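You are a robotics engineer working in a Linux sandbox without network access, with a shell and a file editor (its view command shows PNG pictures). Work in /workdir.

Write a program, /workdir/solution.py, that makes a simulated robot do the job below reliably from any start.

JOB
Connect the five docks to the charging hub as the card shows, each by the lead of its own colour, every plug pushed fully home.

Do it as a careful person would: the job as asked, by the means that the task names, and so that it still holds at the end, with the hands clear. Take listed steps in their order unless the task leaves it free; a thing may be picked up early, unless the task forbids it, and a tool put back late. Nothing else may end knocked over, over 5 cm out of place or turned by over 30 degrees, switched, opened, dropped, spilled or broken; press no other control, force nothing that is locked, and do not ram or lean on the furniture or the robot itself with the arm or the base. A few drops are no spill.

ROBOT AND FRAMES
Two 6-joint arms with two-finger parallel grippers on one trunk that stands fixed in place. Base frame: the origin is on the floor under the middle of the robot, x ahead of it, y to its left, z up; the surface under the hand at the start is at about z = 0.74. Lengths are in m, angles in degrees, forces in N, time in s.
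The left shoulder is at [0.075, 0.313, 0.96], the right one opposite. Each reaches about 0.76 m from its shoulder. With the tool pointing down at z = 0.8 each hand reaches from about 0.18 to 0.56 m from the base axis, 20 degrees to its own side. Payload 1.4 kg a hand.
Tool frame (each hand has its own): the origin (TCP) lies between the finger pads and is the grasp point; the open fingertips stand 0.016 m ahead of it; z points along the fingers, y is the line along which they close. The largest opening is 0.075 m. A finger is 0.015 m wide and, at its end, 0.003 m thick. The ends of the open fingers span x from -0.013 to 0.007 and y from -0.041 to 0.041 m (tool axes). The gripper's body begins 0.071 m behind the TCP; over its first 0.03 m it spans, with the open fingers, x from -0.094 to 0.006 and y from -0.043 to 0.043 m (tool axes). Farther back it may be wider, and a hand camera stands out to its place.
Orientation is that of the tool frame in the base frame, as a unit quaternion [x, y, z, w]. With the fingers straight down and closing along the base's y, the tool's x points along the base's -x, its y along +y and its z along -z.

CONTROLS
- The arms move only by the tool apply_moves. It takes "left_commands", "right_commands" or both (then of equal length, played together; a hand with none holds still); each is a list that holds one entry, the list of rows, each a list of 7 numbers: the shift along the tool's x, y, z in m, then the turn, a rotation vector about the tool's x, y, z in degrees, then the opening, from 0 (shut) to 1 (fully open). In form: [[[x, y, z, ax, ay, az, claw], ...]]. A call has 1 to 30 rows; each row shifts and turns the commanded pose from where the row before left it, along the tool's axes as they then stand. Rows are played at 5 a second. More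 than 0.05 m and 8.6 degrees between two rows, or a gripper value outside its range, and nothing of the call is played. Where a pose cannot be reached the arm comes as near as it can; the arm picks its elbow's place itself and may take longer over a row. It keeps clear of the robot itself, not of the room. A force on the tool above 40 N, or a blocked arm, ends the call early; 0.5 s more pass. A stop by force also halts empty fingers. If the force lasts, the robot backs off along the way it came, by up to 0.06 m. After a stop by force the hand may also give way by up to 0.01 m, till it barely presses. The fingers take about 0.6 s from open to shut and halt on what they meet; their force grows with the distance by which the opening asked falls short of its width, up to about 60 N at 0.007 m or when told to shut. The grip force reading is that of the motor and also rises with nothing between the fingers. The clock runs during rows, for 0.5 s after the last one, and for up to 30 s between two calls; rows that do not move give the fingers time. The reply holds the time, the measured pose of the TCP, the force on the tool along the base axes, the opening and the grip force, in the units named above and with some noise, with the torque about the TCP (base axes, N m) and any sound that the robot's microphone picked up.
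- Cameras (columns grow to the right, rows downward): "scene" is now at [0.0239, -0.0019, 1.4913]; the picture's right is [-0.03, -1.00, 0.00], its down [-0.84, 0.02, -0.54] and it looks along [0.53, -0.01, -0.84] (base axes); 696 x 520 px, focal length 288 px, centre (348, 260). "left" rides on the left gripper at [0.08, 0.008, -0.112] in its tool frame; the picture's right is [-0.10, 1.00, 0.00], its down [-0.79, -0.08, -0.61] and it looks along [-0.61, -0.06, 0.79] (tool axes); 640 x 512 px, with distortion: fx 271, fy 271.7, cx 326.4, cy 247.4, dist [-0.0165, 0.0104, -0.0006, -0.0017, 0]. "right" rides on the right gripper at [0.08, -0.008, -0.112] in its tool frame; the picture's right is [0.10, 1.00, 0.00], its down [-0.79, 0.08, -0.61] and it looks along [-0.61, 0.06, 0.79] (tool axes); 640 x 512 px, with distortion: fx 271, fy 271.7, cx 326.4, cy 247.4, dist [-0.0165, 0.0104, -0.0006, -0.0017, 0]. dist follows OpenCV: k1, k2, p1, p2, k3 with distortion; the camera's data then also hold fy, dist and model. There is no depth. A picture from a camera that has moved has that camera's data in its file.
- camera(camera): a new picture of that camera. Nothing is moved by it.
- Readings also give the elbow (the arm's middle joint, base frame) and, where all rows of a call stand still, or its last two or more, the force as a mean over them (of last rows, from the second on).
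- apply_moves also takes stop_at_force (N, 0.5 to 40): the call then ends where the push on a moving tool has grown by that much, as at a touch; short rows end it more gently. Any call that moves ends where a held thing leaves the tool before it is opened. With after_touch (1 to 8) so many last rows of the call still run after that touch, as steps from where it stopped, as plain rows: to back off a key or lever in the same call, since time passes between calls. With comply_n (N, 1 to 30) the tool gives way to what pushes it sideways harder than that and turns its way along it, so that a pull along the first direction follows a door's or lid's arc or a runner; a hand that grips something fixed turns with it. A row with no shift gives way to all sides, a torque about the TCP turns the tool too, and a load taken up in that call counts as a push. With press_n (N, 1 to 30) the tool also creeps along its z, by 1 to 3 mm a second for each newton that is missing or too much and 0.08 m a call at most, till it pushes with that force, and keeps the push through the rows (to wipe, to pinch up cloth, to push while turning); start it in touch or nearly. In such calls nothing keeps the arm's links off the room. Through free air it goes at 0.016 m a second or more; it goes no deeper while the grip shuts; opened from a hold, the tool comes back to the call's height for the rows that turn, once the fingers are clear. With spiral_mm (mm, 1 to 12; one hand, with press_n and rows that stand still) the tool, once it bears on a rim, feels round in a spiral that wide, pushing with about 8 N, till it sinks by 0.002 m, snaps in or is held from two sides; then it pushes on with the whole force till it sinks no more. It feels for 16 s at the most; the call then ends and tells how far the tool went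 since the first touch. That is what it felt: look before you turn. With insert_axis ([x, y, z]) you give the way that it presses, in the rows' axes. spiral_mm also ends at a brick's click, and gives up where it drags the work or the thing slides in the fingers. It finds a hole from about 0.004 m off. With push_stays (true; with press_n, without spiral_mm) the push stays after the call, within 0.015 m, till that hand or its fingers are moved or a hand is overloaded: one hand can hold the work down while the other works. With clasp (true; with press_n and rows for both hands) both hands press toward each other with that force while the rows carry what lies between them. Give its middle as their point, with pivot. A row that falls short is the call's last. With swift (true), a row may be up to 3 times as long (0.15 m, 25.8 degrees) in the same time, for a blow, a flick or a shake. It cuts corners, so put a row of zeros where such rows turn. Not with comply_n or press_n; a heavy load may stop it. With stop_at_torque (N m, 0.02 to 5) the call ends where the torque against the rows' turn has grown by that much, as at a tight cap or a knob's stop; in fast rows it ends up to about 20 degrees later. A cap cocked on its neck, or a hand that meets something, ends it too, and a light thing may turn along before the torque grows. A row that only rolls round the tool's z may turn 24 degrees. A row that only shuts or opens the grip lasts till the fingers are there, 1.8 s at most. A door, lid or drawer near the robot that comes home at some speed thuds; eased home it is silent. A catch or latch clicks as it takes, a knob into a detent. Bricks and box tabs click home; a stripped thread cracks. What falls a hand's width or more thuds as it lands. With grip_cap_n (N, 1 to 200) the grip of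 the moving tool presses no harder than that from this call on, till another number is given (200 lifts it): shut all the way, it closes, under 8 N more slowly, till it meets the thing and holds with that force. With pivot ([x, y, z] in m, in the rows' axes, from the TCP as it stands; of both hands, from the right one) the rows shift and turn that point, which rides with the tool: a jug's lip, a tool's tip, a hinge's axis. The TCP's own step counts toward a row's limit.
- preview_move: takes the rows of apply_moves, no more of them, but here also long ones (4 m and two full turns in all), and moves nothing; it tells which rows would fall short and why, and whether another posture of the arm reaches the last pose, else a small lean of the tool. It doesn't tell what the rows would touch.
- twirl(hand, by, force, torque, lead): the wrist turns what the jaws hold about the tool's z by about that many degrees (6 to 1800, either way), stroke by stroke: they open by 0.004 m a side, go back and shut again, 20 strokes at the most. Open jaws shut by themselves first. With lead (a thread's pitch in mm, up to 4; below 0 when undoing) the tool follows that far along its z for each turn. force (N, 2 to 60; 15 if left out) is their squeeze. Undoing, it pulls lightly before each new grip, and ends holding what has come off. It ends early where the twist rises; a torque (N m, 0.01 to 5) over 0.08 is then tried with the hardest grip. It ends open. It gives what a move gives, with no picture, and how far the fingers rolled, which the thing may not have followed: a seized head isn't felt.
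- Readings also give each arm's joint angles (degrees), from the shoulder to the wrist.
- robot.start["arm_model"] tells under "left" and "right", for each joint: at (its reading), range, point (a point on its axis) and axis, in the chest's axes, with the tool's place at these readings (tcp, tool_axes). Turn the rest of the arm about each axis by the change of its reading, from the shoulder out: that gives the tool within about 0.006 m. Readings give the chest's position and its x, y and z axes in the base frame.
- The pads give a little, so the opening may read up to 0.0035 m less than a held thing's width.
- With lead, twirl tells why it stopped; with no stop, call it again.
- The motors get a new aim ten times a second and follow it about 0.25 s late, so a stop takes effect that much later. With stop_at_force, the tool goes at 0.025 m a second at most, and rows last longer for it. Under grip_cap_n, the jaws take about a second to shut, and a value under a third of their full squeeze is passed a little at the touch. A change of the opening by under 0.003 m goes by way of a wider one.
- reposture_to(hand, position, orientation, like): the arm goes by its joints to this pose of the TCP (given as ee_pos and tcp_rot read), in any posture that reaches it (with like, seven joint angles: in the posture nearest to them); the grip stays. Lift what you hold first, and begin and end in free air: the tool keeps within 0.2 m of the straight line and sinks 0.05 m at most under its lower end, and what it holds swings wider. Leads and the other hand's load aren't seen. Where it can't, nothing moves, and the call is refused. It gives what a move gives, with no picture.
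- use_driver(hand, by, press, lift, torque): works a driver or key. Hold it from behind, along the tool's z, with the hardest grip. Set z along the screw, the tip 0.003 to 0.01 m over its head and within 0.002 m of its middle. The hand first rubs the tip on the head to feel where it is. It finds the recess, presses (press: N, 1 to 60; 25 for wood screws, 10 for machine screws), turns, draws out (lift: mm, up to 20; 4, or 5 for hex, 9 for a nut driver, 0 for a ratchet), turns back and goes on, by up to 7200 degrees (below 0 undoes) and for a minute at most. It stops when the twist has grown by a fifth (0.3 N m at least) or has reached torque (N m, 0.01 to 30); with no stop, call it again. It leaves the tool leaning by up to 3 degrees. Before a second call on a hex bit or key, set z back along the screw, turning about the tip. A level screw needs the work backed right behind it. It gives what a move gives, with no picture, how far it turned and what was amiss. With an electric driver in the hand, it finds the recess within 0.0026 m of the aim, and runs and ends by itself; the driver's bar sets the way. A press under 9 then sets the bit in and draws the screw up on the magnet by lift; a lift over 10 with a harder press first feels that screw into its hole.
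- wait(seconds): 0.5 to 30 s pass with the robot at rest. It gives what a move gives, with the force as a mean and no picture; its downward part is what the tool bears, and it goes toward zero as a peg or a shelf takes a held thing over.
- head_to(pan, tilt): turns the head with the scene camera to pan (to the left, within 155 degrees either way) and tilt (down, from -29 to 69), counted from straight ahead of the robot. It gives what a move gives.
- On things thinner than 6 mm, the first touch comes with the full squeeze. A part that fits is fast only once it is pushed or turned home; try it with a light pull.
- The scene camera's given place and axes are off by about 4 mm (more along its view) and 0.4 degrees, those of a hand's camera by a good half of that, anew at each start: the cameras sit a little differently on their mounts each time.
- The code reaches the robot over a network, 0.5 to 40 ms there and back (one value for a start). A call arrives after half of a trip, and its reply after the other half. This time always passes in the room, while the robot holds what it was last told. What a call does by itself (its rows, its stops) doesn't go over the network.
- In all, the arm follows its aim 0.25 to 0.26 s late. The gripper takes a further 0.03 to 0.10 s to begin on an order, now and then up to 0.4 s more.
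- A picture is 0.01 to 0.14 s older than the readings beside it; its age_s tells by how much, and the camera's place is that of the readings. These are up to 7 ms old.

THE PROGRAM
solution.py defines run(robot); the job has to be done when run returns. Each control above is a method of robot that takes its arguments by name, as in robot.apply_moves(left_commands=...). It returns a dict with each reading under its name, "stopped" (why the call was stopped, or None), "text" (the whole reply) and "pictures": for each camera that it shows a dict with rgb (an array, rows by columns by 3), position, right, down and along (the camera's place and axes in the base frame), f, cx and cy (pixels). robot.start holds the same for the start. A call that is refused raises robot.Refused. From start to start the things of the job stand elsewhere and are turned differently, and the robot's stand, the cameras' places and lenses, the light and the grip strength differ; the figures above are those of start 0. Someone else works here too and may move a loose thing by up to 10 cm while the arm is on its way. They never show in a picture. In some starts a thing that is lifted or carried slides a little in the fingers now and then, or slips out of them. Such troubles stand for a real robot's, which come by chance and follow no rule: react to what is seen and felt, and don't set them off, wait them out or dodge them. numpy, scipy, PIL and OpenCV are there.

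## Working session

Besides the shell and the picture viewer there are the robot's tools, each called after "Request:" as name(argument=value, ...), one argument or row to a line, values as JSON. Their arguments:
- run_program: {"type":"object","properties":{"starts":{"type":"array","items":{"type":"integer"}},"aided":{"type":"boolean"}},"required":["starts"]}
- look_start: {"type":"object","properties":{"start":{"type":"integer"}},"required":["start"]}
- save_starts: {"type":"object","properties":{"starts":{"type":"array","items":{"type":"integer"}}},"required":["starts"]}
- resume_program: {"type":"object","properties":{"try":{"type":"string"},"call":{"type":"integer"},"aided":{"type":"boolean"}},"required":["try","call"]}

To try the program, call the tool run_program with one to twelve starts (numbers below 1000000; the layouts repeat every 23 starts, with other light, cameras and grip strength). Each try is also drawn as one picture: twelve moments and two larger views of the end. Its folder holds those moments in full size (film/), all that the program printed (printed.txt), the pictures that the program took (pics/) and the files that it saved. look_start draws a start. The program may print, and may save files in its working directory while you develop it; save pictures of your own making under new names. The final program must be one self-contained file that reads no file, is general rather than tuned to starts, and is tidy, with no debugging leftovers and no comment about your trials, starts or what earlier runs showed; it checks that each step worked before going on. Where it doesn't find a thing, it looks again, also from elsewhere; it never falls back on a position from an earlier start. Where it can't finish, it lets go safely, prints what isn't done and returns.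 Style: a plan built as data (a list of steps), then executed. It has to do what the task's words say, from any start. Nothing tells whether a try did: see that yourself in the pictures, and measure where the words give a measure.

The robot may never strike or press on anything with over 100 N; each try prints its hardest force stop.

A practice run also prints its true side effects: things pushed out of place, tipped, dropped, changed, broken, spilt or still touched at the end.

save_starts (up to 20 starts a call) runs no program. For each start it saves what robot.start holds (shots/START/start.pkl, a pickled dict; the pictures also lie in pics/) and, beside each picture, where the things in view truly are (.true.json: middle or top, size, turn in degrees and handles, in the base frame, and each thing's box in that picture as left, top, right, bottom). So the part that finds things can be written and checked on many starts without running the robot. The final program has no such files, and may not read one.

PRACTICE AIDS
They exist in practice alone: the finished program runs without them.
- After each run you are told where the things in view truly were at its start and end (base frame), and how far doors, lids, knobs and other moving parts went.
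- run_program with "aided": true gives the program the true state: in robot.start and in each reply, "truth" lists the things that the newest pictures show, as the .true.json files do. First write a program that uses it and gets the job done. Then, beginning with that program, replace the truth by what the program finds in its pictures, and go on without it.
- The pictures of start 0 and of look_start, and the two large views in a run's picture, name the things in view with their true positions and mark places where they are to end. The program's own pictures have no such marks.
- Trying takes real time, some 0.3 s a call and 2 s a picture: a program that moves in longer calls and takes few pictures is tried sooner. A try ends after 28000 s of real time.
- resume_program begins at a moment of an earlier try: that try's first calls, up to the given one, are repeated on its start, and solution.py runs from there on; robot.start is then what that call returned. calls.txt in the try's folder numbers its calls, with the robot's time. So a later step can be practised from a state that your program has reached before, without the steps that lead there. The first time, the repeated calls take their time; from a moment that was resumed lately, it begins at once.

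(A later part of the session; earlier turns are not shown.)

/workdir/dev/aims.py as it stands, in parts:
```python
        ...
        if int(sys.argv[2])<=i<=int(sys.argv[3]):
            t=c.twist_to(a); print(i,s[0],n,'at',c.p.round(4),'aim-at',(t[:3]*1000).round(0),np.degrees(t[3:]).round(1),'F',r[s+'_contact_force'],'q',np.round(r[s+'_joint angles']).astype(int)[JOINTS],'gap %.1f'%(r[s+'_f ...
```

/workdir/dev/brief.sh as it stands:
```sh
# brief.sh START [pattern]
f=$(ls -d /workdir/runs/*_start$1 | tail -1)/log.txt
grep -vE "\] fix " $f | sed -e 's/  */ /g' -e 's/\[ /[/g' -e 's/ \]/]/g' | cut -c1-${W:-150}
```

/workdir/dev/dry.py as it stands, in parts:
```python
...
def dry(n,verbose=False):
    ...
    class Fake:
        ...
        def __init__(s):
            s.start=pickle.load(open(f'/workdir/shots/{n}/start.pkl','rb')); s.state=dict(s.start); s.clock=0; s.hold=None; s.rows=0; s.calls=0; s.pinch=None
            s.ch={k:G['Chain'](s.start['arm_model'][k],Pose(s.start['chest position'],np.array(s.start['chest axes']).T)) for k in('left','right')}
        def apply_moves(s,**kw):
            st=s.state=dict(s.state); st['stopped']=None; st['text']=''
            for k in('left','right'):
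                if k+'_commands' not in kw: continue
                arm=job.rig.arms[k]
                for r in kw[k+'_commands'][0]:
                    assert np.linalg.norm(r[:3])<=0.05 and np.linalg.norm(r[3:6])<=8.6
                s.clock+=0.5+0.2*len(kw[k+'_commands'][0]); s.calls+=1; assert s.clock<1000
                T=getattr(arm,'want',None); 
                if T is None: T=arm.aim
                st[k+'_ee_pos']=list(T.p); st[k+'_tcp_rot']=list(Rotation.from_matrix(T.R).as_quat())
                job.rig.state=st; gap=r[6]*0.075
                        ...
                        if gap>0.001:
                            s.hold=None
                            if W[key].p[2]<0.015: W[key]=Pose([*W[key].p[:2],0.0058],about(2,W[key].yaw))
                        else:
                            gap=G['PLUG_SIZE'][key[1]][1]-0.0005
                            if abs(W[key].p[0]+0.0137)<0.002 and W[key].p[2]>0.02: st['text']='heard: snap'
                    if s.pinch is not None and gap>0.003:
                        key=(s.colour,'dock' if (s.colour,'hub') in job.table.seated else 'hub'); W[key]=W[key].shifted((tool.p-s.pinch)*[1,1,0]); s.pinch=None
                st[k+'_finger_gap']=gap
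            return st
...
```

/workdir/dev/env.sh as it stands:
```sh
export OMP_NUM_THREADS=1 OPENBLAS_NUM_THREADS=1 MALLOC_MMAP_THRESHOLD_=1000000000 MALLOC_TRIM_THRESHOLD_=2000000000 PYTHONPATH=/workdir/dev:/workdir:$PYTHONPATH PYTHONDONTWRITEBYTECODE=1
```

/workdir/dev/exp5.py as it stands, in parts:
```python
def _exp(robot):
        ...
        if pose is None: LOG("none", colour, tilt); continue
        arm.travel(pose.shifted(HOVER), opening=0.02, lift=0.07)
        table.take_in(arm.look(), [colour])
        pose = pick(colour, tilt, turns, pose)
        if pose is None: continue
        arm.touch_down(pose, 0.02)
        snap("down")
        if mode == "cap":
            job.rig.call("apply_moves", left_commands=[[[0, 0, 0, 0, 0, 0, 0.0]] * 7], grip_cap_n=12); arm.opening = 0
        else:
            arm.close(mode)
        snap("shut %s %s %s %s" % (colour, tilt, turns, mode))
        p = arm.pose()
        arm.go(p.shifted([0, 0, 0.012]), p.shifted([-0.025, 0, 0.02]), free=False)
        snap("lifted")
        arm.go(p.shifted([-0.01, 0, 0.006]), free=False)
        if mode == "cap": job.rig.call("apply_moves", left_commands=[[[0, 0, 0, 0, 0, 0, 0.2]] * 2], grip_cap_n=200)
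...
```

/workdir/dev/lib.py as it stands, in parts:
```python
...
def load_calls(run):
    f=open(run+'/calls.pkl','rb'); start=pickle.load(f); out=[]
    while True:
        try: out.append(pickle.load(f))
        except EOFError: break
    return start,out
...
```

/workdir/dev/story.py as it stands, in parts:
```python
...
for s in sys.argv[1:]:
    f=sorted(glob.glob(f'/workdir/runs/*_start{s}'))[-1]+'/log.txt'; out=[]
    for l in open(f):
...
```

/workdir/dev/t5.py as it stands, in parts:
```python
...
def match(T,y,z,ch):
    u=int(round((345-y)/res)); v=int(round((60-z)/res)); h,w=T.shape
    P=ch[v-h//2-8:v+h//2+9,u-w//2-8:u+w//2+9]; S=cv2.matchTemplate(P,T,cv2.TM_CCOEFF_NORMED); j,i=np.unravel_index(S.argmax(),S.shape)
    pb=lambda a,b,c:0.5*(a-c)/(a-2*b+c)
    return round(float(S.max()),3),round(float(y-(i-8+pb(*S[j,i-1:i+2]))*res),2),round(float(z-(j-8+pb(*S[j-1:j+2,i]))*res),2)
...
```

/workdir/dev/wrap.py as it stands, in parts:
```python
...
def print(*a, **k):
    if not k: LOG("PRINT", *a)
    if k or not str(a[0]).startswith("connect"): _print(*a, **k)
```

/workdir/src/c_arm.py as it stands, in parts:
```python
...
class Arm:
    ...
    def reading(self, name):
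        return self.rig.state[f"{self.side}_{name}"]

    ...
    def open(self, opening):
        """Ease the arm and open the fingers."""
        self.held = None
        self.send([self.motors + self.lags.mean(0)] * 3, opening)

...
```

```bash
cd /workdir; . dev/env.sh; W=170 sh dev/brief.sh 142 | awk -F'[][ ]' '$2>=262 && $2<=330' | grep -v " down "; python dev/show.py 1.3 3 170,130,470,400 142:266 271 274 293 309 318
```

```text
[264 508] seen 1 bh78(-94,59,z6,a49) rd82(196,402,z6,a4) oh94(68,-335,z5,a84) od94(151,-344,z6,a83) gh90(-118,-322,z6,a100) gd77(-35,-308,z6,a101)
[266 513] hover insert rd82(192,401,z4,a4) [-0.2911 -4.6314 -3.7848]
[266 513] HOLD red dock insert left cost 0.5 [0.1787 0.4001 0.0184] tilt 30 heading 4 None
[267 516] close [-5.3 3.1 -7.]
[269 518] close [0.4 1.1 1.7]
[272 522] took gap 12.9 [2.4888 1.9595 -1.0978] height -0.1 plug z 4.2
[274 523] held 2 fit 0.71 [8.4 -0.2 -0.1] [-0.3 0.7 0.1] front 0.3 rear z -5.9 | free 0.71 [1.6 -0.2 0.7]
[277 531] held 0 fit 0.29 [-0.1 -0.4 0.] [-0. 0.1 0.3] front 0.3 rear z -5.9 | free 0.33 [-0.4 -0.4 0.1]
[277 531] PRINT connect red dock: it is not seen in the fingers
[282 539] seen 2 bh90(-91,56,z6,a55) rd83(-89,223,z6,a-36) oh94(68,-335,z5,a84) od94(151,-344,z6,a83) gh90(-118,-322,z6,a100) gd77(-35,-308,z6,a101)
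[284 545] hover insert rd83(-87,216,z8,a-35) [-2.0711 1.0811 -0.3276]
[284 545] HOLD red dock insert left cost 1.6 [-0.0974 0.2237 0.0184] tilt 30 heading -35 None
[285 548] close [-0.1 0.6 -0.1]
[287 550] took gap 13.3 [4.2221 2.5319 0.4705] height 1.5 plug z 7.7
[289 552] held 3 fit 0.38 [-5.7 -0.3 7.] [0.4 -3.5 0.7] front 13.7 rear z -12.7 | free 0.50 [-5.7 -0.3 7.]
[289 552] PRINT connect red dock: it sits badly in the fingers
[294 559] seen 2 bh90(-91,56,z6,a55) rd79(-94,226,z6,a-36) oh94(68,-335,z5,a84) od94(151,-344,z6,a83) gh90(-118,-322,z6,a100) gd77(-35,-308,z6,a101)
[296 566] hover insert rd79(-88,218,z8,a-34) [-1.2417 0.3402 -1.2352]
[298 570] hover insert rd79(-92,224,z9,a-40) [0.5018 -0.6976 -0.3758]
[300 574] hover insert rd79(-91,219,z8,a-35) [-1.3871 0.7071 -3.2074]
[300 574] HOLD red dock insert left cost 3.9 [-0.1019 0.2271 0.0184] tilt 30 heading -35 None
[301 578] close [0.3 -0.8 -1.3]
[303 581] took gap 13.2 [-0.6229 -4.3927 -0.984] height 0.1 plug z 7.5
[305 582] held 2 fit 0.38 [7.1 0.4 0.5] [0.3 -0.9 -0.7] front 1.2 rear z -6.2 | free 0.49 [-5. -0.5 4.9]
[307 585] held 1 fit 0.63 [-4.4 0.1 0.1] [0.1 0.1 0.1] front 5.6 rear z -6.3 | free 0.60 [-0.9 0.2 -1.5]
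[310 589] close [-0.9 -0.1 -0.4]
[311 592] push 15 [8. 0.8 -1.3] tongue 6.5
[312 597] push 20 [7.4 1.7 -2.2] tongue 6.5
[313 600] !! apply_moves stopped in row 15 (left hand): the arm was blocked; the commanded pose []
[313 600] push 25 [10.8 1.8 -0.3] tongue 6.5
[315 603] held 1 fit 0.62 [-3.5 -0.2 0.3] [0. 0.5 -0.] front 9.0 rear z -6.6 | free 0.59 [-0.9 -0.2 -1.]
[318 607] close [2.8 4.7 0.6]
[320 609] close [1.6 2.9 0.2]
[322 611] close [0.5 0.1 1.9]
[324 613] close! [1.2 1.3 -1.4]
[325 617] push 15 [4.6 0.1 0.4] tongue 6.5
[326 621] push 20 [5. 2.1 -1.4] tongue 6.5
[327 624] !! apply_moves stopped in row 15 (left hand): the arm was blocked; the commanded pose []
[327 624] push 25 [6.5 2.4 -0.7] tongue 6.5
[329 627] held 0 fit 0.67 [-0.2 0. 0.1] [0.1 0.2 0.1] front 9.2 rear z -6.7 | free 0.67 [-0.9 0. 0.5]
```

View /workdir/dev/v.png

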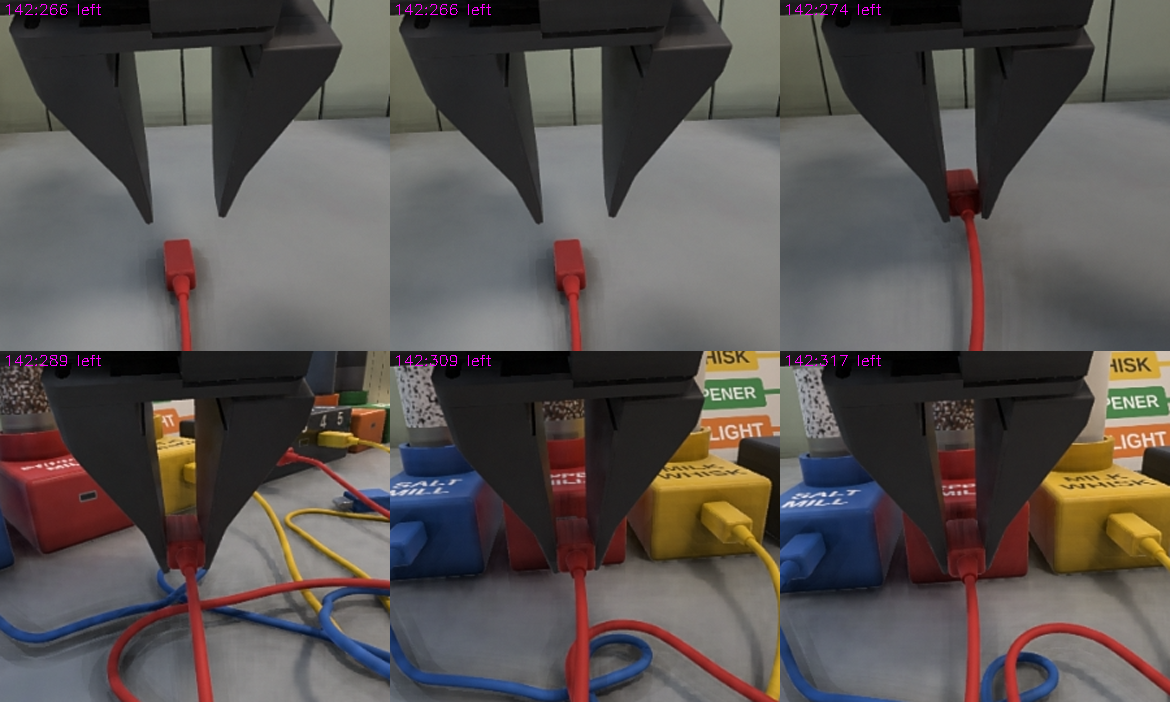

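```bash
cd /workdir; . dev/env.sh; for s in 138 139 140 142 143 146 147 148; do W=200 sh dev/brief.sh $s | awk -v s=$s '/HOLD.*drag/{h=$0; sub(/.*cost [0-9.]* /,"",h); c=$1; d=""; on=1} on&&/ down /{x=$0; sub(/.*down /,"",x); d=x} on&&/pinched/{x=$0; sub(/.*pinched/,"",x); sub(/\] *\[.*/,"",h); print s, c, h, "|", d, "|", x; on=0}' ; done | sed -e 's/\([0-9]\.[0-9]\)[0-9]\{2,\}\([] ]\)/\1\2/4g' | cut -c1-170
```

```text
138 [148 [0.1851 0.3876 0.0176] tilt 42 heading -49 [-0.1 0.4 0.0] | 0.0 [2.4 1.7 -7.4] |  gap 3.10 grip 5.8 [2.4 2.4 -1.2]
139 [133 [0.0324 0.4057 0.0184] tilt 30 heading -25 [-0.1 0.4 0.0] | 0.0 [-0.8 0.6 -1.7] |  gap 2.30 grip 1.9 [2.4 0.6 -1.4]
140 [101 [-0.0357 0.3285 0.0184] tilt 30 heading 22 [-0.1 0.4 0.0] | 0.0 [-0.8 0.1 -1.5] |  gap 2.60 grip 4.1 [1.5 0.4 -1.1]
140 [114 [-0.0679 0.3195 0.0184] tilt 30 heading 8 [-0.1 0.4 0.0] | 0.0 [-1. -0.4 -1.2] |  gap 2.00 grip 1.5 [2.5 -0.0 -1.0]
140 [130 [0.0749 0.4836 0.0184] tilt 30 heading 38 [-0.1 0.4 0.0] | 0.0 [0.4 0.4 -2.7] |  gap 2.50 grip 0.7 [1.1 3.1 -2.9]
140 [164 [-0.0754 0.3463 0.0184] tilt 30 heading 70 [-0.1 0.3 0.0] | 0.0 [-0.8 1.5 -0.6] |  gap 1.30 grip 1.1 [0.2 0.8 -0.6]
140 [171 [-0.1027 0.3589 0.0184] tilt 30 heading -48 [-0.1 0.3 0.0] | 0.0 [-0.3 1.2 -1.] |  gap 2.90 grip 10.6 [1.7 0.4 -0.7]
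140 [180 [0.1786 0.4486 0.0176] tilt 42 heading 11 [-0.0 0.5 0.0] | 0.0 [3.1 0.7 -1.9] |  gap 1.50 grip 0.0 [3.6 -0.3 -2.1]
140 [189 [0.1664 0.357 0.0176] tilt 42 heading -41 [-0.0 0.4 0.0] | 0.0 [2.9 1.3 -2.9] |  gap 1.20 grip 0.2 [3.2 1.0 -3.3]
140 [198 [0.1732 0.4428 0.0176] tilt 42 heading 25 [-0.0 0.5 0.0] | 0.0 [5.1 1. 1.7] |  gap 2.20 grip 0.1 [6.4 0.4 2.6]
140 [211 [0.1826 0.4593 0.0176] tilt 42 heading -10 [-0.1 0.5 0.0] | 0.0 [2.3 0.6 -0.7] |  gap 2.00 grip 0.0 [5.0 0.9 0.5]
140 [220 [0.1796 0.4461 0.0176] tilt 42 heading 32 [-0.1 0.5 0.0] | 0.0 [4.5 0.3 -5.] |  gap 3.00 grip 7.6 [4.9 -0.54 -1.1]
140 [308 [0.079 -0.4411 0.0176] tilt 42 heading -67 [-0.0 -0.4 0.0] | 0.0 [1. -0.2 -3.] |  gap 2.20 grip 1.4 [4.0 -0.4 -3.0]
140 [379 [-0.1088 0.3167 0.0184] tilt 30 heading -44 [-0.1 0.3 0.0] | 0.0 [1.8 0.1 -1.1] |  gap 3.10 grip 7.1 [2.3 -0.5 -1.0]
140 [472 [-0.0838 0.1495 0.0184] tilt 30 heading -63 [-0.1 0.1 0.0] | 0.0 [2.6 -1.7 -0.9] |  gap 3.30 grip 3.8 [3.0 -3.7 -0.7]
140 [536 [0.0349 0.4124 0.0184] tilt 30 heading -38 [-0.1 0.4 0.0] | 0.0 [-0.7 -0.5 -1.8] |  gap 2.30 grip 1.3 [1.84 -0.5 -1.4]
142 [44 [-0.0784 0.2971 0.0184] tilt 30 heading -52 [-0.1 0.3 0.0] | 0.0 [-1.1 -0.4 -2.4] |  gap 3.30 grip 8.2 [0.7 -0.3 -2.5]
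142 [172 [-0.0899 0.3136 0.0184] tilt 30 heading 6 [-0.1 0.3 0.0] | 0.0 [1. -1.1 0.5] |  gap 5.40 grip 26.3 [3.8 -5.8 0.3]
142 [183 [-0.0813 0.3138 0.0184] tilt 30 heading 34 [-0.1 0.2 0.0] | 0.0 [-0.1 0.4 -0.1] |  gap 3.60 grip 10.1 [4.5 -3.5 -0.2]
142 [218 [0.2165 0.4045 0.0176] tilt 42 heading -4 [-0.1 0.4 0.0] | 0.02 [3.4 -0.1 -12.8] |  gap 1.80 grip 0.1 [3.9 2.5 -1.3]
142 [237 [0.1959 0.5237 0.0176] tilt 42 heading 57 [-0.1 0.5 0.0] | 0.0 [1.8 -1.5 -8.9] |  gap 2.80 grip 5.2 [2.0 -0.9 -1.0]
143 [100 [0.2153 0.4967 0.0176] tilt 42 heading 26 [-0.0 0.5 0.0] | 0.0 [2.9 1.2 -6.4] |  gap 2.70 grip 0.1 [2.5 2.4 -2.1]
143 [114 [0.2214 0.4965 0.0176] tilt 42 heading 28 [-0.0 0.5 0.0] | 0.0 [-3.1 0.8 -6.2] |  gap 1.90 grip 0.5 [-0.2 3.3 -1.1]
143 [124 [0.2266 0.501 0.0176] tilt 42 heading 8 [-0.1 0.5 0.0] | 0.0 [1.9 0.9 -0.8] |  gap 2.80 grip 0.1 [4.9 0.8 -0.6]
143 [145 [0.2352 0.3792 0.0176] tilt 42 heading -25 [-0.0 0.4 0.0] | 0.0 [-2.8 0.8 -6.6] |  gap 1.90 grip 0.0 [-0.4 1.6 -0.9]
143 [163 [0.2266 0.507 0.0176] tilt 42 heading 7 [-0.0 0.5 0.0] | 0.0 [0.5 0.6 -5.1] |  gap 1.40 grip 0.2 [1.0 3.0 -1.2]
143 [175 [0.2045 0.4218 0.0176] tilt 42 heading 1 [-0.0 0.5 0.0] | 0.0 [-1.2 0.2 -3.3] |  gap 1.30 grip 0.2 [0.4 1.6 -3.3]
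143 [182 [0.2369 0.3804 0.0176] tilt 42 heading -18 [-0.1 0.4 0.0] | 0.0 [-0.9 0.5 -4.6] |  gap 2.60 grip 0.5 [1.0 0.9 -1.1]
143 [200 [0.2368 0.3801 0.0176] tilt 42 heading -16 [-0.1 0.4 0.0] | 0.0 [-1.9 1.5 -4.6] |  gap 1.90 grip 0.1 [0.8 2.9 -0.9]
143 [214 [0.227 0.5033 0.0176] tilt 42 heading 21 [-0.1 0.5 0.0] | 0.0 [3.9 1.8 -0.2] |  gap 1.70 grip 0.0 [5.2 2.2 0.1]
143 [223 [0.2122 0.4693 0.0176] tilt 42 heading 39 [-0.1 0.5 0.0] | 0.0 [4.5 0.3 0.4] |  gap 1.70 grip 0.0 [5.6 0.0 0.18]
143 [242 [0.2174 0.4824 0.0176] tilt 42 heading 28 [-0.1 0.5 0.0] | 0.0 [1.9 1.4 -0.2] |  gap 1.00 grip 0.1 [4.4 0.6 -0.2]
143 [288 [0.0163 -0.3205 0.0183] tilt 15 heading -61 [-0.0 -0.4 0.0] | 0.0 [0.8 -1.6 -1.6] |  gap 3.30 grip 6.3 [2.1 -2.6 -1.3]
143 [309 [-0. -0.3266 0.0183] tilt 15 heading -90 [-0.073 -0.4 0.0] | 0.0 [-0.2 -0.4 -1.3] |  gap 2.60 grip 9.9 [0.3 -0.7 -1.2]
143 [391 [0.2107 0.4867 0.0176] tilt 42 heading 45 [-0.1 0.5 0.0] | 0.0 [7.8 2.4 0.3] |  gap 1.70 grip 0.0 [8.1 2.2 -1.0]
143 [405 [0.2178 0.4578 0.0176] tilt 42 heading 34 [-0.0 0.5 0.0] | 0.0 [6.9 1.6 3.2] |  gap 1.10 grip 0.0 [8.1 1.6 3.7]
143 [418 [0.2247 0.4204 0.0176] tilt 42 heading 12 [-0.0 0.4 0.0] | 0.0 [3.5 -0.4 -3.3] |  gap 2.40 grip 2.4 [4.8 0.2 -2.6]
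146 [192 [0.0981 0.4085 0.0184] tilt 30 heading -8 [-0.1 0.4 0.0] | 0.0 [-1.4 -0.1 -4.9] |  gap 3.20 grip 6.5 [0.4 1.8 -1.1]
146 [300 [0.1461 -0.3537 0.0184] tilt 30 heading -5 [-0.1 -0.4 0.0] | 0.0 [-0.5 -1.4 -2.2] |  gap 2.20 grip 0.1 [1.3 0.0 -2.2]
146 [315 [0.1501 -0.3598 0.0184] tilt 30 heading -4 [-0.1 -0.4 0.0] | 0.0 [0.4 -0.3 -5.1] |  gap 3.10 grip 6.5 [2.1 -1.4 -1.1]
147 [176 [-0.0375 0.3302 0.0184] tilt 30 heading 27 [-0.1 0.4 0.0] | 0.0 [-0.8 -0.2 -1.5] |  gap 3.10 grip 8.8 [1.6 0.0 -0.7]
148 [93 [0.1866 0.455 0.0176] tilt 42 heading 8 [-0.0 0.4 0.0] | 0.0 [2.7 -1. -7.6] |  gap 1.50 grip 0.6 [3.6 0.5 -1.2]
148 [101 [0.1665 0.5254 0.0176] tilt 42 heading 62 [-0.0 0.5 0.0] | 0.0 [-1.8 -0.7 -5.7] |  gap 2.10 grip 2.1 [0.9 0.7 -1.3]
148 [165 [0.1358 0.3822 0.0176] tilt 42 heading -56 [-0.1 0.4 0.0] | 0.0 [1.6 0.3 -3.8] |  gap 2.70 grip 3.3 [4.7 0.1 -3.7]
148 [197 [0.1743 0.4447 0.0184] tilt 30 heading 19 [-0.0 0.5 0.0] | 0.0 [1.5 0.3 -4.9] |  gap 3.10 grip 4.5 [3.9 4.6 -0.8]
148 [211 [0.1628 0.4094 0.0176] tilt 42 heading -46 [-0.0 0.5 0.0] | 0.0 [6.1 -0.1 -4.] |  gap 2.80 grip 10.3 [8.6 0.8 -3.8]
148 [355 [-0.1161 0.3646 0.0183] tilt 15 heading 101 [-0.0 0.4 0.0] | 0.0 [-0.9 -1. -0.4] |  gap 2.80 grip 10.3 [0.2 -0.3 -0.4]
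148 [422 [0.1501 0.4478 0.0184] tilt 30 heading 2 [-0.0 0.4 0.0] | 0.0 [0.1 -1.2 -4.1] |  gap 3.10 grip 5.6 [5.6 3.8 -1.0]
148 [448 [-0.0303 0.3988 0.0184] tilt 30 heading 54 [0.0 0.4 0.0] | 0.0 [1.2 1.1 -0.7] |  gap 3.60 grip 10.8 [0.3 1.9 -0.7]
```

```bash
cd /workdir; . dev/env.sh; W=150 sh dev/brief.sh 143 | awk -F'[][ ]' '($2>=98 && $2<=128)||($2>=389&&$2<=424)||($2>=232&&$2<=238)' | grep -v "seen"; python dev/show.py 1.0 3 120,130,520,430 143:100 114 124 391 405 418
```

```text
[98 200] hover drag rh85(208,349,z6,a-91) rd66(285,344,z5,a-93) [-4.4599 -3.4211 -1.9616]
[100 206] hover drag rh85(208,349,z6,a-91) rd66(285,344,z5,a-93) [-0.9929 1.7189 -0.8001]
[100 206] HOLD red hub drag left cost 5.1 [0.2153 0.4967 0.0176] tilt 42 heading 26 [-0.095 0.5667 0.0216]
[101 209] close [0.4 0.8 0.3]
[102 210] down 0.008 [0.7 0.5 -5.9]
[103 211] down 0.014 [2.9 1.2 -6.4]
[104 212] pinched gap 2.70 grip 0.1 [2.5009 2.4087 -2.1799]
[106 219] dragged gap 2.70 grip 0.0
[112 230] hover drag rh87(210,347,z7,a-92) rd87(289,341,z5,a-97) [-2.3236 0.6339 -5.3722]
[114 237] hover drag rh87(210,347,z7,a-92) rd87(289,341,z5,a-97) [-5.8724 1.4972 -5.5354]
[114 237] HOLD red hub drag left cost 5.0 [0.2214 0.4965 0.0176] tilt 42 heading 28 [-0.0913 0.5665 0.0216]
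[115 239] close [-1.7 1.2 -0.9]
[116 240] down 0.008 [-4.1 0.6 -5.8]
[117 242] down 0.014 [-3.1 0.8 -6.2]
[118 243] pinched gap 1.90 grip 0.5 [-0.2703 3.3699 -1.1745]
[118 243] PRINT connect red hub: the fingers missed the cable
[122 248] hover drag rh87(211,354,z6,a97) rd87(289,341,z5,a-97) [-2.9872 0.6341 -3.6386]
[124 250] hover drag rd87(292,342,z5,a-98) rh87(211,354,z6,a97) [-0.8946 -2.0711 -2.7726]
[124 250] HOLD red hub drag left cost 7.1 [0.2266 0.501 0.0176] tilt 42 heading 8 [-0.1367 0.5698 0.0225]
[125 255] close [-3.6 0.8 -4.8]
[127 257] close [-5.9 -3.1 -7.9]
[232 442] hover drag rh93(218,365,z4,a-90) rd86(297,340,z5,a104) [-3.1408 1.6573 -2.873]
[234 446] hover drag rh93(217,364,z5,a-92) rd86(303,333,z4,a-88) [-6.4912 -0.6207 -8.7751]
[234 446] HOLD red dock drag left cost 7.6 [0.2405 0.3828 0.0176] tilt 42 heading -6 [-0.1418 0.4942 0.0225]
[235 449] close [-6.2 0.2 -5.2]
[237 452] !! apply_moves stopped in row 4 (left hand): the force on the tool passed its limit a []
[237 452] PRINT connect red dock: the left arm stopped short: stopped in row 4 (left hand): the force on the tool passed its limit at 40 N (the readin
[389 753] hover drag rh93(216,369,z4,a-95) rd86(298,337,z5,a-92) [-0.9834 5.8764 -9.3557]
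[391 759] hover drag rh93(216,369,z4,a-95) rd86(298,337,z5,a-92) [-6.8773 6.7207 -18.9627]
[391 759] HOLD red hub drag left cost 5.7 [0.2107 0.4867 0.0176] tilt 42 heading 45 [-0.1045 0.5542 0.0216]
[392 762] close [-3.1 1.9 -8.7]
[394 764] close [2.3 4.6 -0.4]
[396 766] close [4.1 5.5 2.6]
[398 769] close! [3.3 5.8 5.9]
[399 770] down 0.008 [1.5 2. -4.4]
[400 771] down 0.014 [7.8 2.4 0.3]
[401 773] pinched gap 1.70 grip 0.0 [8.1212 2.2527 -1.0638]
[401 773] PRINT connect red hub: the fingers missed the cable
[405 777] hover drag rd89(299,335,z4,a-94) rh93(215,368,z4,a-95) [2.9332 3.5792 -0.0363]
[405 777] HOLD red hub drag left cost 6.5 [0.2178 0.4578 0.0176] tilt 42 heading 34 [-0.0865 0.5244 0.0216]
[406 783] close [2. 2.6 -5.7]
[408 785] close [3.6 5. 1.1]
[410 787] close [0.1 0.4 -7.5]
[411 788] down 0.008 [6.9 1.6 3.2]
[412 790] pinched gap 1.10 grip 0.0 [8.1975 1.6115 3.7358]
[412 790] PRINT connect red hub: the fingers missed the cable
[416 796] hover drag rh93(216,368,z4,a-96) rd89(297,336,z4,a-92) [3.4951 1.8369 -3.8695]
[418 800] hover drag rh93(215,371,z5,a-95) rd89(300,338,z4,a-94) [3.1329 4.8094 -3.8031]
[418 800] HOLD red hub drag left cost 6.2 [0.2247 0.4204 0.0176] tilt 42 heading 12 [-0.0679 0.4814 0.0216]
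[419 803] close [0.7 -0.4 -3.8]
[420 804] down 0.008 [3.5 -0.4 -3.3]
[421 806] !! apply_moves stopped in row 2 (left hand): the held thing left the tool; the comman []
[421 806] pinched gap 2.40 grip 2.4 [4.8989 0.281 -2.6281]
[423 811] dragged gap 2.10 grip 3.8
```

View /workdir/dev/v.png

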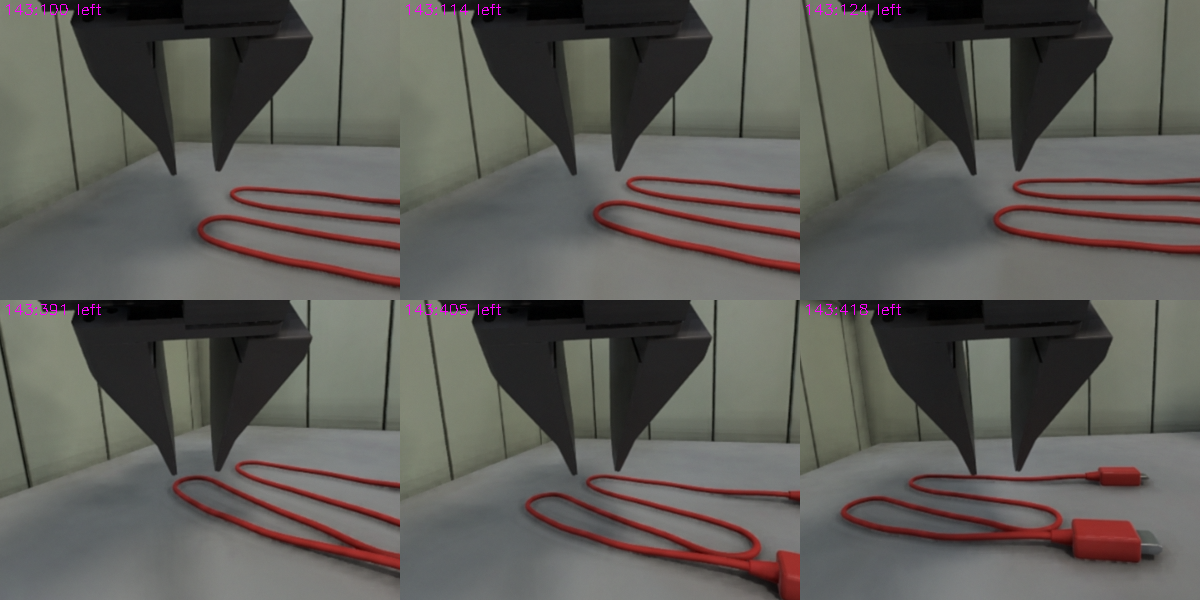

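```bash
cd /workdir; . dev/env.sh; python - <<'E'
from lib import *
import collections,re
seen=collections.Counter()
for s in (140,142,143,145,147,148):
    run=sorted(glob.glob(f'/workdir/runs/*_start{s}'))[-1]
    start,calls=load_calls(run)
    for i,(n,kw,r) in enumerate(calls):
        if r.get('stopped'):
            t=re.sub(r'\d+','N',r['stopped']).replace('right','left')
            if not seen[t]: print(s,i+1,r['stopped'])
            seen[t]+=1
            if 'force on' in t:
                side='left' if 'left_commands' in kw else 'right'
                print('   F',s,i+1,side,len(kw[side+'_commands'][0]),'claw %.2f'%kw[side+'_commands'][0][0][6],r['stopped'][:20],re.findall(r'\(the reading.*?\)',r['stopped']),'before',calls[i-1][2].get(side+'_contact_force'),'after',r[side+'_contact_force'],'gap',r[side+'_finger_gap'])
print(start['arm_model']['left']['range'])
E
cat dev/truth.py; sed -n 60,100p dev/dry.py
```

```text
140 104 stopped in row 1 (left hand): the held thing left the tool; the commanded pose is now the measured one
140 117 stopped in row 3 (left hand): the force on the tool passed its limit at 40 N (the readings are from after the stop); the commanded pose is now the measured one
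   F 140 117 left 3 claw 0.03 stopped in row 3 (le ['(the readings are from after the stop)'] before [-3.8, -0.3, 8.6] after [-2.3, 0.9, 5.6] gap 0.002
140 477 stopped (left hand): the held thing left the tool; the commanded pose is now the measured one
   F 140 506 left 3 claw 0.41 stopped in row 3 (le ['(the readings are from after the stop)'] before [-10.9, 7.7, 32.7] after [-2.8, 1.9, 11.2] gap 0.0309
   F 142 80 left 3 claw 0.00 stopped in row 1 (le ['(the readings are from after the stop)'] before [-7.4, 4.3, 13.5] after [-1.2, -0.5, 4.0] gap 0.0212
   F 142 102 left 3 claw 0.35 stopped in row 3 (le ['(the readings are from after the stop)'] before [-0.5, -0.1, 2.0] after [-1.9, -0.4, 6.1] gap 0.0267
142 313 stopped in row 15 (left hand): the arm was blocked; the commanded pose is now the measured one
   F 142 542 right 3 claw 0.00 stopped in row 1 (ri ['(the readings are from after the stop)'] before [-1.5, -2.0, 8.6] after [-0.7, 0.2, 1.1] gap 0.0199
   F 143 237 left 4 claw 0.27 stopped in row 4 (le ['(the readings are from after the stop)'] before [0.5, 0.2, -0.9] after [-3.1, 0.4, 1.8] gap 0.0195
   F 145 24 left 3 claw 0.00 stopped in row 1 (le ['(the readings are from after the stop)'] before [-4.1, 5.2, 17.3] after [-0.7, 0.4, 5.1] gap 0.0169
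   F 147 283 right 4 claw 0.41 stopped in row 3 (ri ['(the readings are from after the stop)'] before [0.1, 0.3, 1.0] after [-0.7, -0.3, 5.3] gap 0.0306
[[-148.0, 173.0], [-88.0, 118.0], [0.0, 0.0], [2.0, 175.0], [-88.0, 88.0], [2.0, 178.0], [-118.0, 118.0]]
import json, glob, numpy as np
def things(n):
    out={}
    for f in sorted(glob.glob(f'/workdir/shots/{n%23}/pics/*.true.json')):
        for t in json.load(open(f))['things']: out[t['name']]=t
    return out
def origin(n):
    T=things(n); ys={'cordless salt mill':0.302,'cordless pepper mill':0.222,'cordless milk whisk':0.142,'cordless flashlight':-0.142,'cordless wine opener':-0.222}
    for k,t in T.items():
        for kk,y in ys.items():
            if k.split()[-2:]==kk.split()[-2:]: return np.array([t['centre'][0]-0.079,t['centre'][1]-y,0.74])
TONG={'blue':0.0065,'red':0.0065,'orange':0.0065,'yellow':0.0105,'green':0.0105}
def plugs(n):
    o=origin(n); out={}
    for k,t in things(n).items():
        if k.endswith('plug'):
            c,kind,_=k.split(); yaw=np.radians(t['yaw']+90); f=np.array([np.cos(yaw),np.sin(yaw),0])
            out[c,kind]=(np.array(t['centre'])-o-f*(0.0095 if kind=='hub' else TONG[c])/2,(yaw+np.pi)%(2*np.pi)-np.pi)
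    return out
if __name__=='__main__':
    for n in range(23):
        o=origin(n); P=plugs(n); s=f'{n:2d} o{o[0]:.2f},{o[1]:+.2f} '
        for c in ('yellow','blue','red','green','orange'):
            s+=f'|{c[0]}'
            for k in('hub','dock'):
                if (c,k) in P:
                    p,y=P[c,k]; sh=np.array([0.075,0.313 if c in('yellow','blue','red') else -0.313]); r=np.linalg.norm((p+o)[:2]-sh)
                    s+=f' {p[0]*100:3.0f},{p[1]*100:3.0f}'+(f' a{np.degrees(y):4.0f}' if k=='hub' else '')+f' r{r*100:.0f}'
                else: s+='     -     '
        print(s)
        self.want=self.chain.forward(path[-1]-self.bend(path[-1]))[0]
        if np.ndim(torques):
            self.want=self.want.shifted([0.001,0,0])
            over=np.maximum(self.chain.limits[:,0]-(path+torques/G['STIFFNESS']),path+torques/G['STIFFNESS']-self.chain.limits[:,1]).max()
            if over>0: log.append('(lim %.2f)'%over)
        if job.table:
            f,b=self.clearance(path,self.gap)
            if b.min()<0.004 or (f.min()<0 and not self.held and self.pose(path[0]).p[0]>0): log.append('(room %.0f %.0f)'%(f.min()*1000,b.min()*1000))
        return fol(self,path,opening,torques,free)
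    Arm.follow=follow
    class V: fixed=True
    def look(self): F.clock+=0.8; v=V(); v.camera=self.pose()*self.mount; return v
    Arm.look=look; G['fit_fingertips']=lambda v,m:m; G['station_marks']=lambda *a:np.zeros((0,7))
    Job.check_hold=lambda self,arm:arm.look()
    def take_in(self,view,colours):
        F.clock+=0.5
        for c in colours:
            F.colour=c if len(colours)==1 else getattr(F,'colour',c)
            self.plugs[c]=[G['Plug'](c,k,W[c,k],0.9) for k in('hub','dock') if (c,k) not in self.seated]
            self.cables[c]*=0
            a,b=W[c,'hub'],W[c,'dock']; pts=[a([-0.03,0,0]),b([-0.03,0,0])]
            if (c,'hub') in self.seated and b.p[0]>0: pts.insert(1,np.array([-0.03,0.36 if b.p[1]>0 else -0.28,0]))
            elif (c,'hub') not in self.seated: pts=[a([-0.02,0,0]),a([-0.12,0,0]),b([-0.12,0,0]),b([-0.02,0,0])]
            cv2.polylines(self.cables[c],[np.round(self.cell(np.array(pts))).astype(np.int32)],False,1,1)
            self.cables[c][:]=np.minimum(cv2.GaussianBlur(self.cables[c],(0,0),0.7)*1.8,1)
    Table.take_in=take_in; Table.show=lambda s,o=None:' '.join('%s%s(%.0f,%.0f,%.0f,a%.0f)'%(c[0],p.kind[0],*p.pose.p*1000,np.degrees(p.pose.yaw)) for c,ps in s.plugs.items() for p in ps if o in(None,c))
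    class Card(G['Card']):
        def __init__(s): s.place=np.array([0.28,0.03,0])
        def ports(s): return {'blue': 2, 'red': 1, 'yellow': 4, 'green': 5, 'orange': 3}
    def find_scene(self):
        self.rig.calibration=G['Calibration'](Pose(o)); self.rig.table=self.table=Table(Card())
    Job.find_scene=find_scene
    init=Job.__init__
    def ini(self,r):
        nonlocal job; job=self; init(self,r)
    job=None; Job.__init__=ini
    t=time.process_time()
    try: G['run'](F)
    except Exception: log.append(traceback.format_exc())
    return f"{n} y{o[1]:+.2f} t{F.clock:.0f}+{time.process_time()-t:.0f} c{F.calls} "+' '.join(log)
if __name__=='__main__':
```

```bash
cd /workdir; . dev/env.sh; python - <<'E'
from lib import *
import re
out=[]
for s in (138,140,142,143,147,148):
    run=sorted(glob.glob(f'/workdir/runs/*_start{s}'))[-1]
    start,calls=load_calls(run)
    L=[re.match(r'\[(\d+) (\d+)\]\s+(.*)',l) for l in open(run+'/log.txt')]; L=[(int(m[1]),m[3]) for m in L if m]
    cur=None
    for c,x in L:
        w=x.split(); num=[float(v) for v in re.findall(r'-?\d+\.?\d*',x)]
        if w[0]=='HOLD': side=w[4]; cur=[f'{s}:{c} {side[0]} x{num[1]*100:.0f} y{num[2]*100:.0f} t{num[4]:.0f}']; first=True; out.append((num[1],cur))
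        if w[0]=='down':
            if first: cur.append('free %.1f'%calls[c-2][2][side+'_contact_force'][2]); first=False
            cur.append('| %.0f: z%.1f F%.1f'%(num[0]*1000,num[3],calls[c-1][2][side+'_contact_force'][2]))
        if w[0] in('took','pinched'): cur.append('|| F%.1f'%calls[c-1][2][side+'_contact_force'][2])
for x,c in sorted(out)[::2]: print(' '.join(c))
E
```

```text
148:55 l x-18 y35 t25 free 1.2 | 8: z-0.5 F13.7 || F14.5
143:21 l x-16 y25 t25 free 0.5 | 8: z-2.0 F9.7 || F10.5
147:279 r x-15 y-22 t25 free 1.0 | 8: z-0.7 F5.3 || F0.1
140:268 r x-14 y-31 t20 free 0.7 | 8: z-1.0 F8.1 || F9.3
138:249 r x-13 y-32 t20 free 0.8 | 8: z-1.3 F9.1 || F11.6
142:537 r x-12 y-33 t25 free 0.7 | 8: z-0.8 F8.6 || F1.1
142:524 l x-12 y22 t30 free 1.3 | 8: z-1.9 F9.5 || F9.1
142:194 l x-11 y31 t30 free 1.2 | 8: z-2.2 F10.0 || F11.7
140:379 l x-11 y32 t30 free 1.3 | 8: z-1.1 F10.1 || F12.0
142:89 l x-10 y16 t30 free 0.8 | 8: z-1.8 F10.0 || F11.3
142:370 l x-10 y22 t30 free 0.0 | 8: z-1.8 F10.4 || F11.2
142:300 l x-10 y23 t30 free 1.4 | 8: z-0.7 F14.0 || F13.8
142:452 l x-10 y22 t30 free 0.7 | 8: z-2.1 F12.0 || F12.9
148:325 r x-10 y-15 t30 free 0.9 | 8: z-1.3 F14.1 || F16.5
142:284 l x-10 y22 t30 free 1.0 | 8: z0.3 F14.1 || F13.4
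147:149 l x-9 y4 t25 free 0.9 | 8: z-1.6 F6.1 || F7.0
142:172 l x-9 y31 t30 free 1.2 | 8: z0.5 F13.9 || F13.6
142:123 l x-9 y25 t25 free 1.2 | 8: z-2.0 F12.0 || F11.4
142:183 l x-8 y31 t30 free 0.9 | 8: z-0.1 F10.6 || F9.7
140:32 r x-8 y14 t25 free 0.3 | 8: z-1.4 F6.6 || F6.1
142:44 l x-8 y30 t30 free 0.5 | 8: z-2.4 F10.8 || F10.7
140:164 l x-8 y35 t30 free 1.6 | 8: z-0.6 F6.0 || F5.5
140:331 r x-7 y-29 t25 free 0.9 | 8: z-1.1 F5.3 || F5.0
140:114 l x-7 y32 t30 free 1.1 | 8: z-1.2 F8.6 || F5.6
140:50 l x-7 y38 t30 free 1.0 | 8: z-1.1 F7.2 || F8.9
138:58 l x-7 y27 t30 free 1.3 | 8: z-1.6 F10.5 || F11.4
140:453 l x-6 y36 t30 free 0.4 | 8: z-1.4 F9.3 || F10.8
140:421 l x-6 y37 t30 free 0.6 | 8: z0.7 F10.0 || F8.8
148:78 l x-6 y22 t30 free 1.2 | 8: z-0.9 F8.2 || F8.6
140:410 l x-5 y37 t30 free 0.5 | 8: z0.4 F7.8 || F7.6
142:560 r x-4 y-29 t30 free 1.3 | 8: z-2.1 F11.8 || F10.1
147:176 l x-4 y33 t30 free 1.0 | 8: z-1.5 F8.0 || F4.6
143:62 l x-3 y45 t25 free 0.8 | 8: z-1.1 F6.8 || F6.7
148:448 l x-3 y40 t30 free 0.9 | 8: z-0.7 F7.8 || F3.7
140:66 l x-2 y39 t30 free 0.5 | 8: z-2.4 F4.3 || F5.8
148:270 r x-1 y-29 t30 free 1.0 | 8: z-2.1 F7.5 || F7.5
143:288 r x2 y-32 t15 free 0.4 | 8: z-1.6 F6.5 || F2.5
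143:79 l x3 y39 t40 free 0.5 | 8: z-2.6 F7.1 || F4.9
148:287 r x4 y-36 t25 free 0.4 | 8: z-2.4 F4.8 || F4.5
138:281 r x6 y-33 t25 free 0.2 | 8: z-3.4 F5.4 || F4.3
143:342 r x6 y-36 t25 free 0.4 | 8: z-0.9 F4.2 || F4.9
140:130 l x7 y48 t30 free 0.8 | 8: z-2.7 F4.6 || F4.5
147:319 r x8 y-34 t25 free 0.4 | 8: z-0.7 F5.8 || F5.9
148:137 l x9 y40 t25 free 3.3 | 8: z6.7 F9.4 || F10.3
140:354 r x10 y-33 t30 free 1.2 | 8: z-2.9 F4.7 || F2.7
138:299 r x11 y-30 t30 free 0.4 | 8: z-4.6 F3.5 | 14: z-4.9 F5.7 || F5.7
143:451 l x11 y39 t30 free 1.0 | 8: z-2.8 F4.4 || F3.3
148:165 l x14 y38 t42 free 2.3 | 8: z-3.5 F3.0 | 14: z-3.8 F6.7 || F2.0
148:422 l x15 y45 t30 free -0.2 | 8: z-3.8 F4.1 | 14: z-4.1 F7.8 || F0.6
148:211 l x16 y41 t42 free 1.1 | 8: z-3.9 F2.8 | 14: z-4.0 F1.2 || F1.7
148:101 l x17 y53 t42 free 0.7 | 8: z-5.5 F4.2 | 14: z-5.7 F4.6 || F4.0
148:197 l x17 y44 t30 free 1.8 | 8: z-4.6 F5.6 | 14: z-4.9 F8.7 || F2.8
142:266 l x18 y40 t30 free 0.7 | 8: z-7.5 F0.8 | 14: z-8.7 F3.6 || F4.5
140:211 l x18 y46 t42 free 0.4 | 8: z-0.7 F0.8 || F0.5
148:93 l x19 y46 t42 free 0.9 | 8: z-6.8 F0.5 | 14: z-7.6 F2.3 || F2.9
142:237 l x20 y52 t42 free 0.8 | 8: z-8.5 F-0.1 | 14: z-8.9 F2.7 || F0.4
143:391 l x21 y49 t42 free 1.0 | 8: z-4.4 F3.5 | 14: z0.3 F1.2 || F0.3
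143:100 l x22 y50 t42 free 0.4 | 8: z-5.9 F1.5 | 14: z-6.4 F2.3 || F4.5
143:242 l x22 y48 t42 free 1.3 | 8: z-0.2 F3.1 || F2.6
143:114 l x22 y50 t42 free 0.5 | 8: z-5.8 F2.1 | 14: z-6.2 F4.7 || F3.5
143:124 l x23 y50 t42 free 0.6 | 8: z-0.8 F3.2 || F2.4
143:214 l x23 y50 t42 free 1.5 | 8: z-0.2 F1.5 || F1.7
143:200 l x24 y38 t42 free 1.3 | 8: z-4.6 F8.5 | 14: z-4.6 F8.1 || F6.0
143:234 l x24 y38 t42
```

```bash
cd /workdir; . dev/env.sh; python dev/show.py 0.6 3 - 140:97 142:42 142:168 143:284 147:174 139:131 146:190 140:534 148:360; for a in 140:101 142:44 142:172 143:288 147:176 139:133 146:192 140:536; do s=${a%:*}; c=${a#*:}; W=170 sh dev/brief.sh $s | grep -E "^\[$c .*hover"; done
```

```text
[101 215] hover drag bd87(51,358,z5,a20) [-1.0602 0.5 -1.2355]
[44 95] hover drag bd83(-64,255,z5,a-23) [0.069 -3.1139 0.5913]
[172 325] hover drag yd82(-25,325,z6,a10) [-2.4928 -0.1314 0.096]
[288 548] hover drag gd82(-13,-262,z6,a117) [-5.1803 -1.7042 -3.6471]
[176 299] hover drag bd94(44,367,z5,a26) [-3.9376 -0.1309 -1.1127]
[133 264] hover drag rd78(182,408,z6,a12) [0.6659 0.7683 -0.8763]
[192 345] hover drag rd79(204,409,z6,a7) [-0.7749 -3.7784 -0.9285]
[536 1066] hover drag rd93(163,329,z3,a-30) [-1.1251 -0.3279 -4.287]
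```

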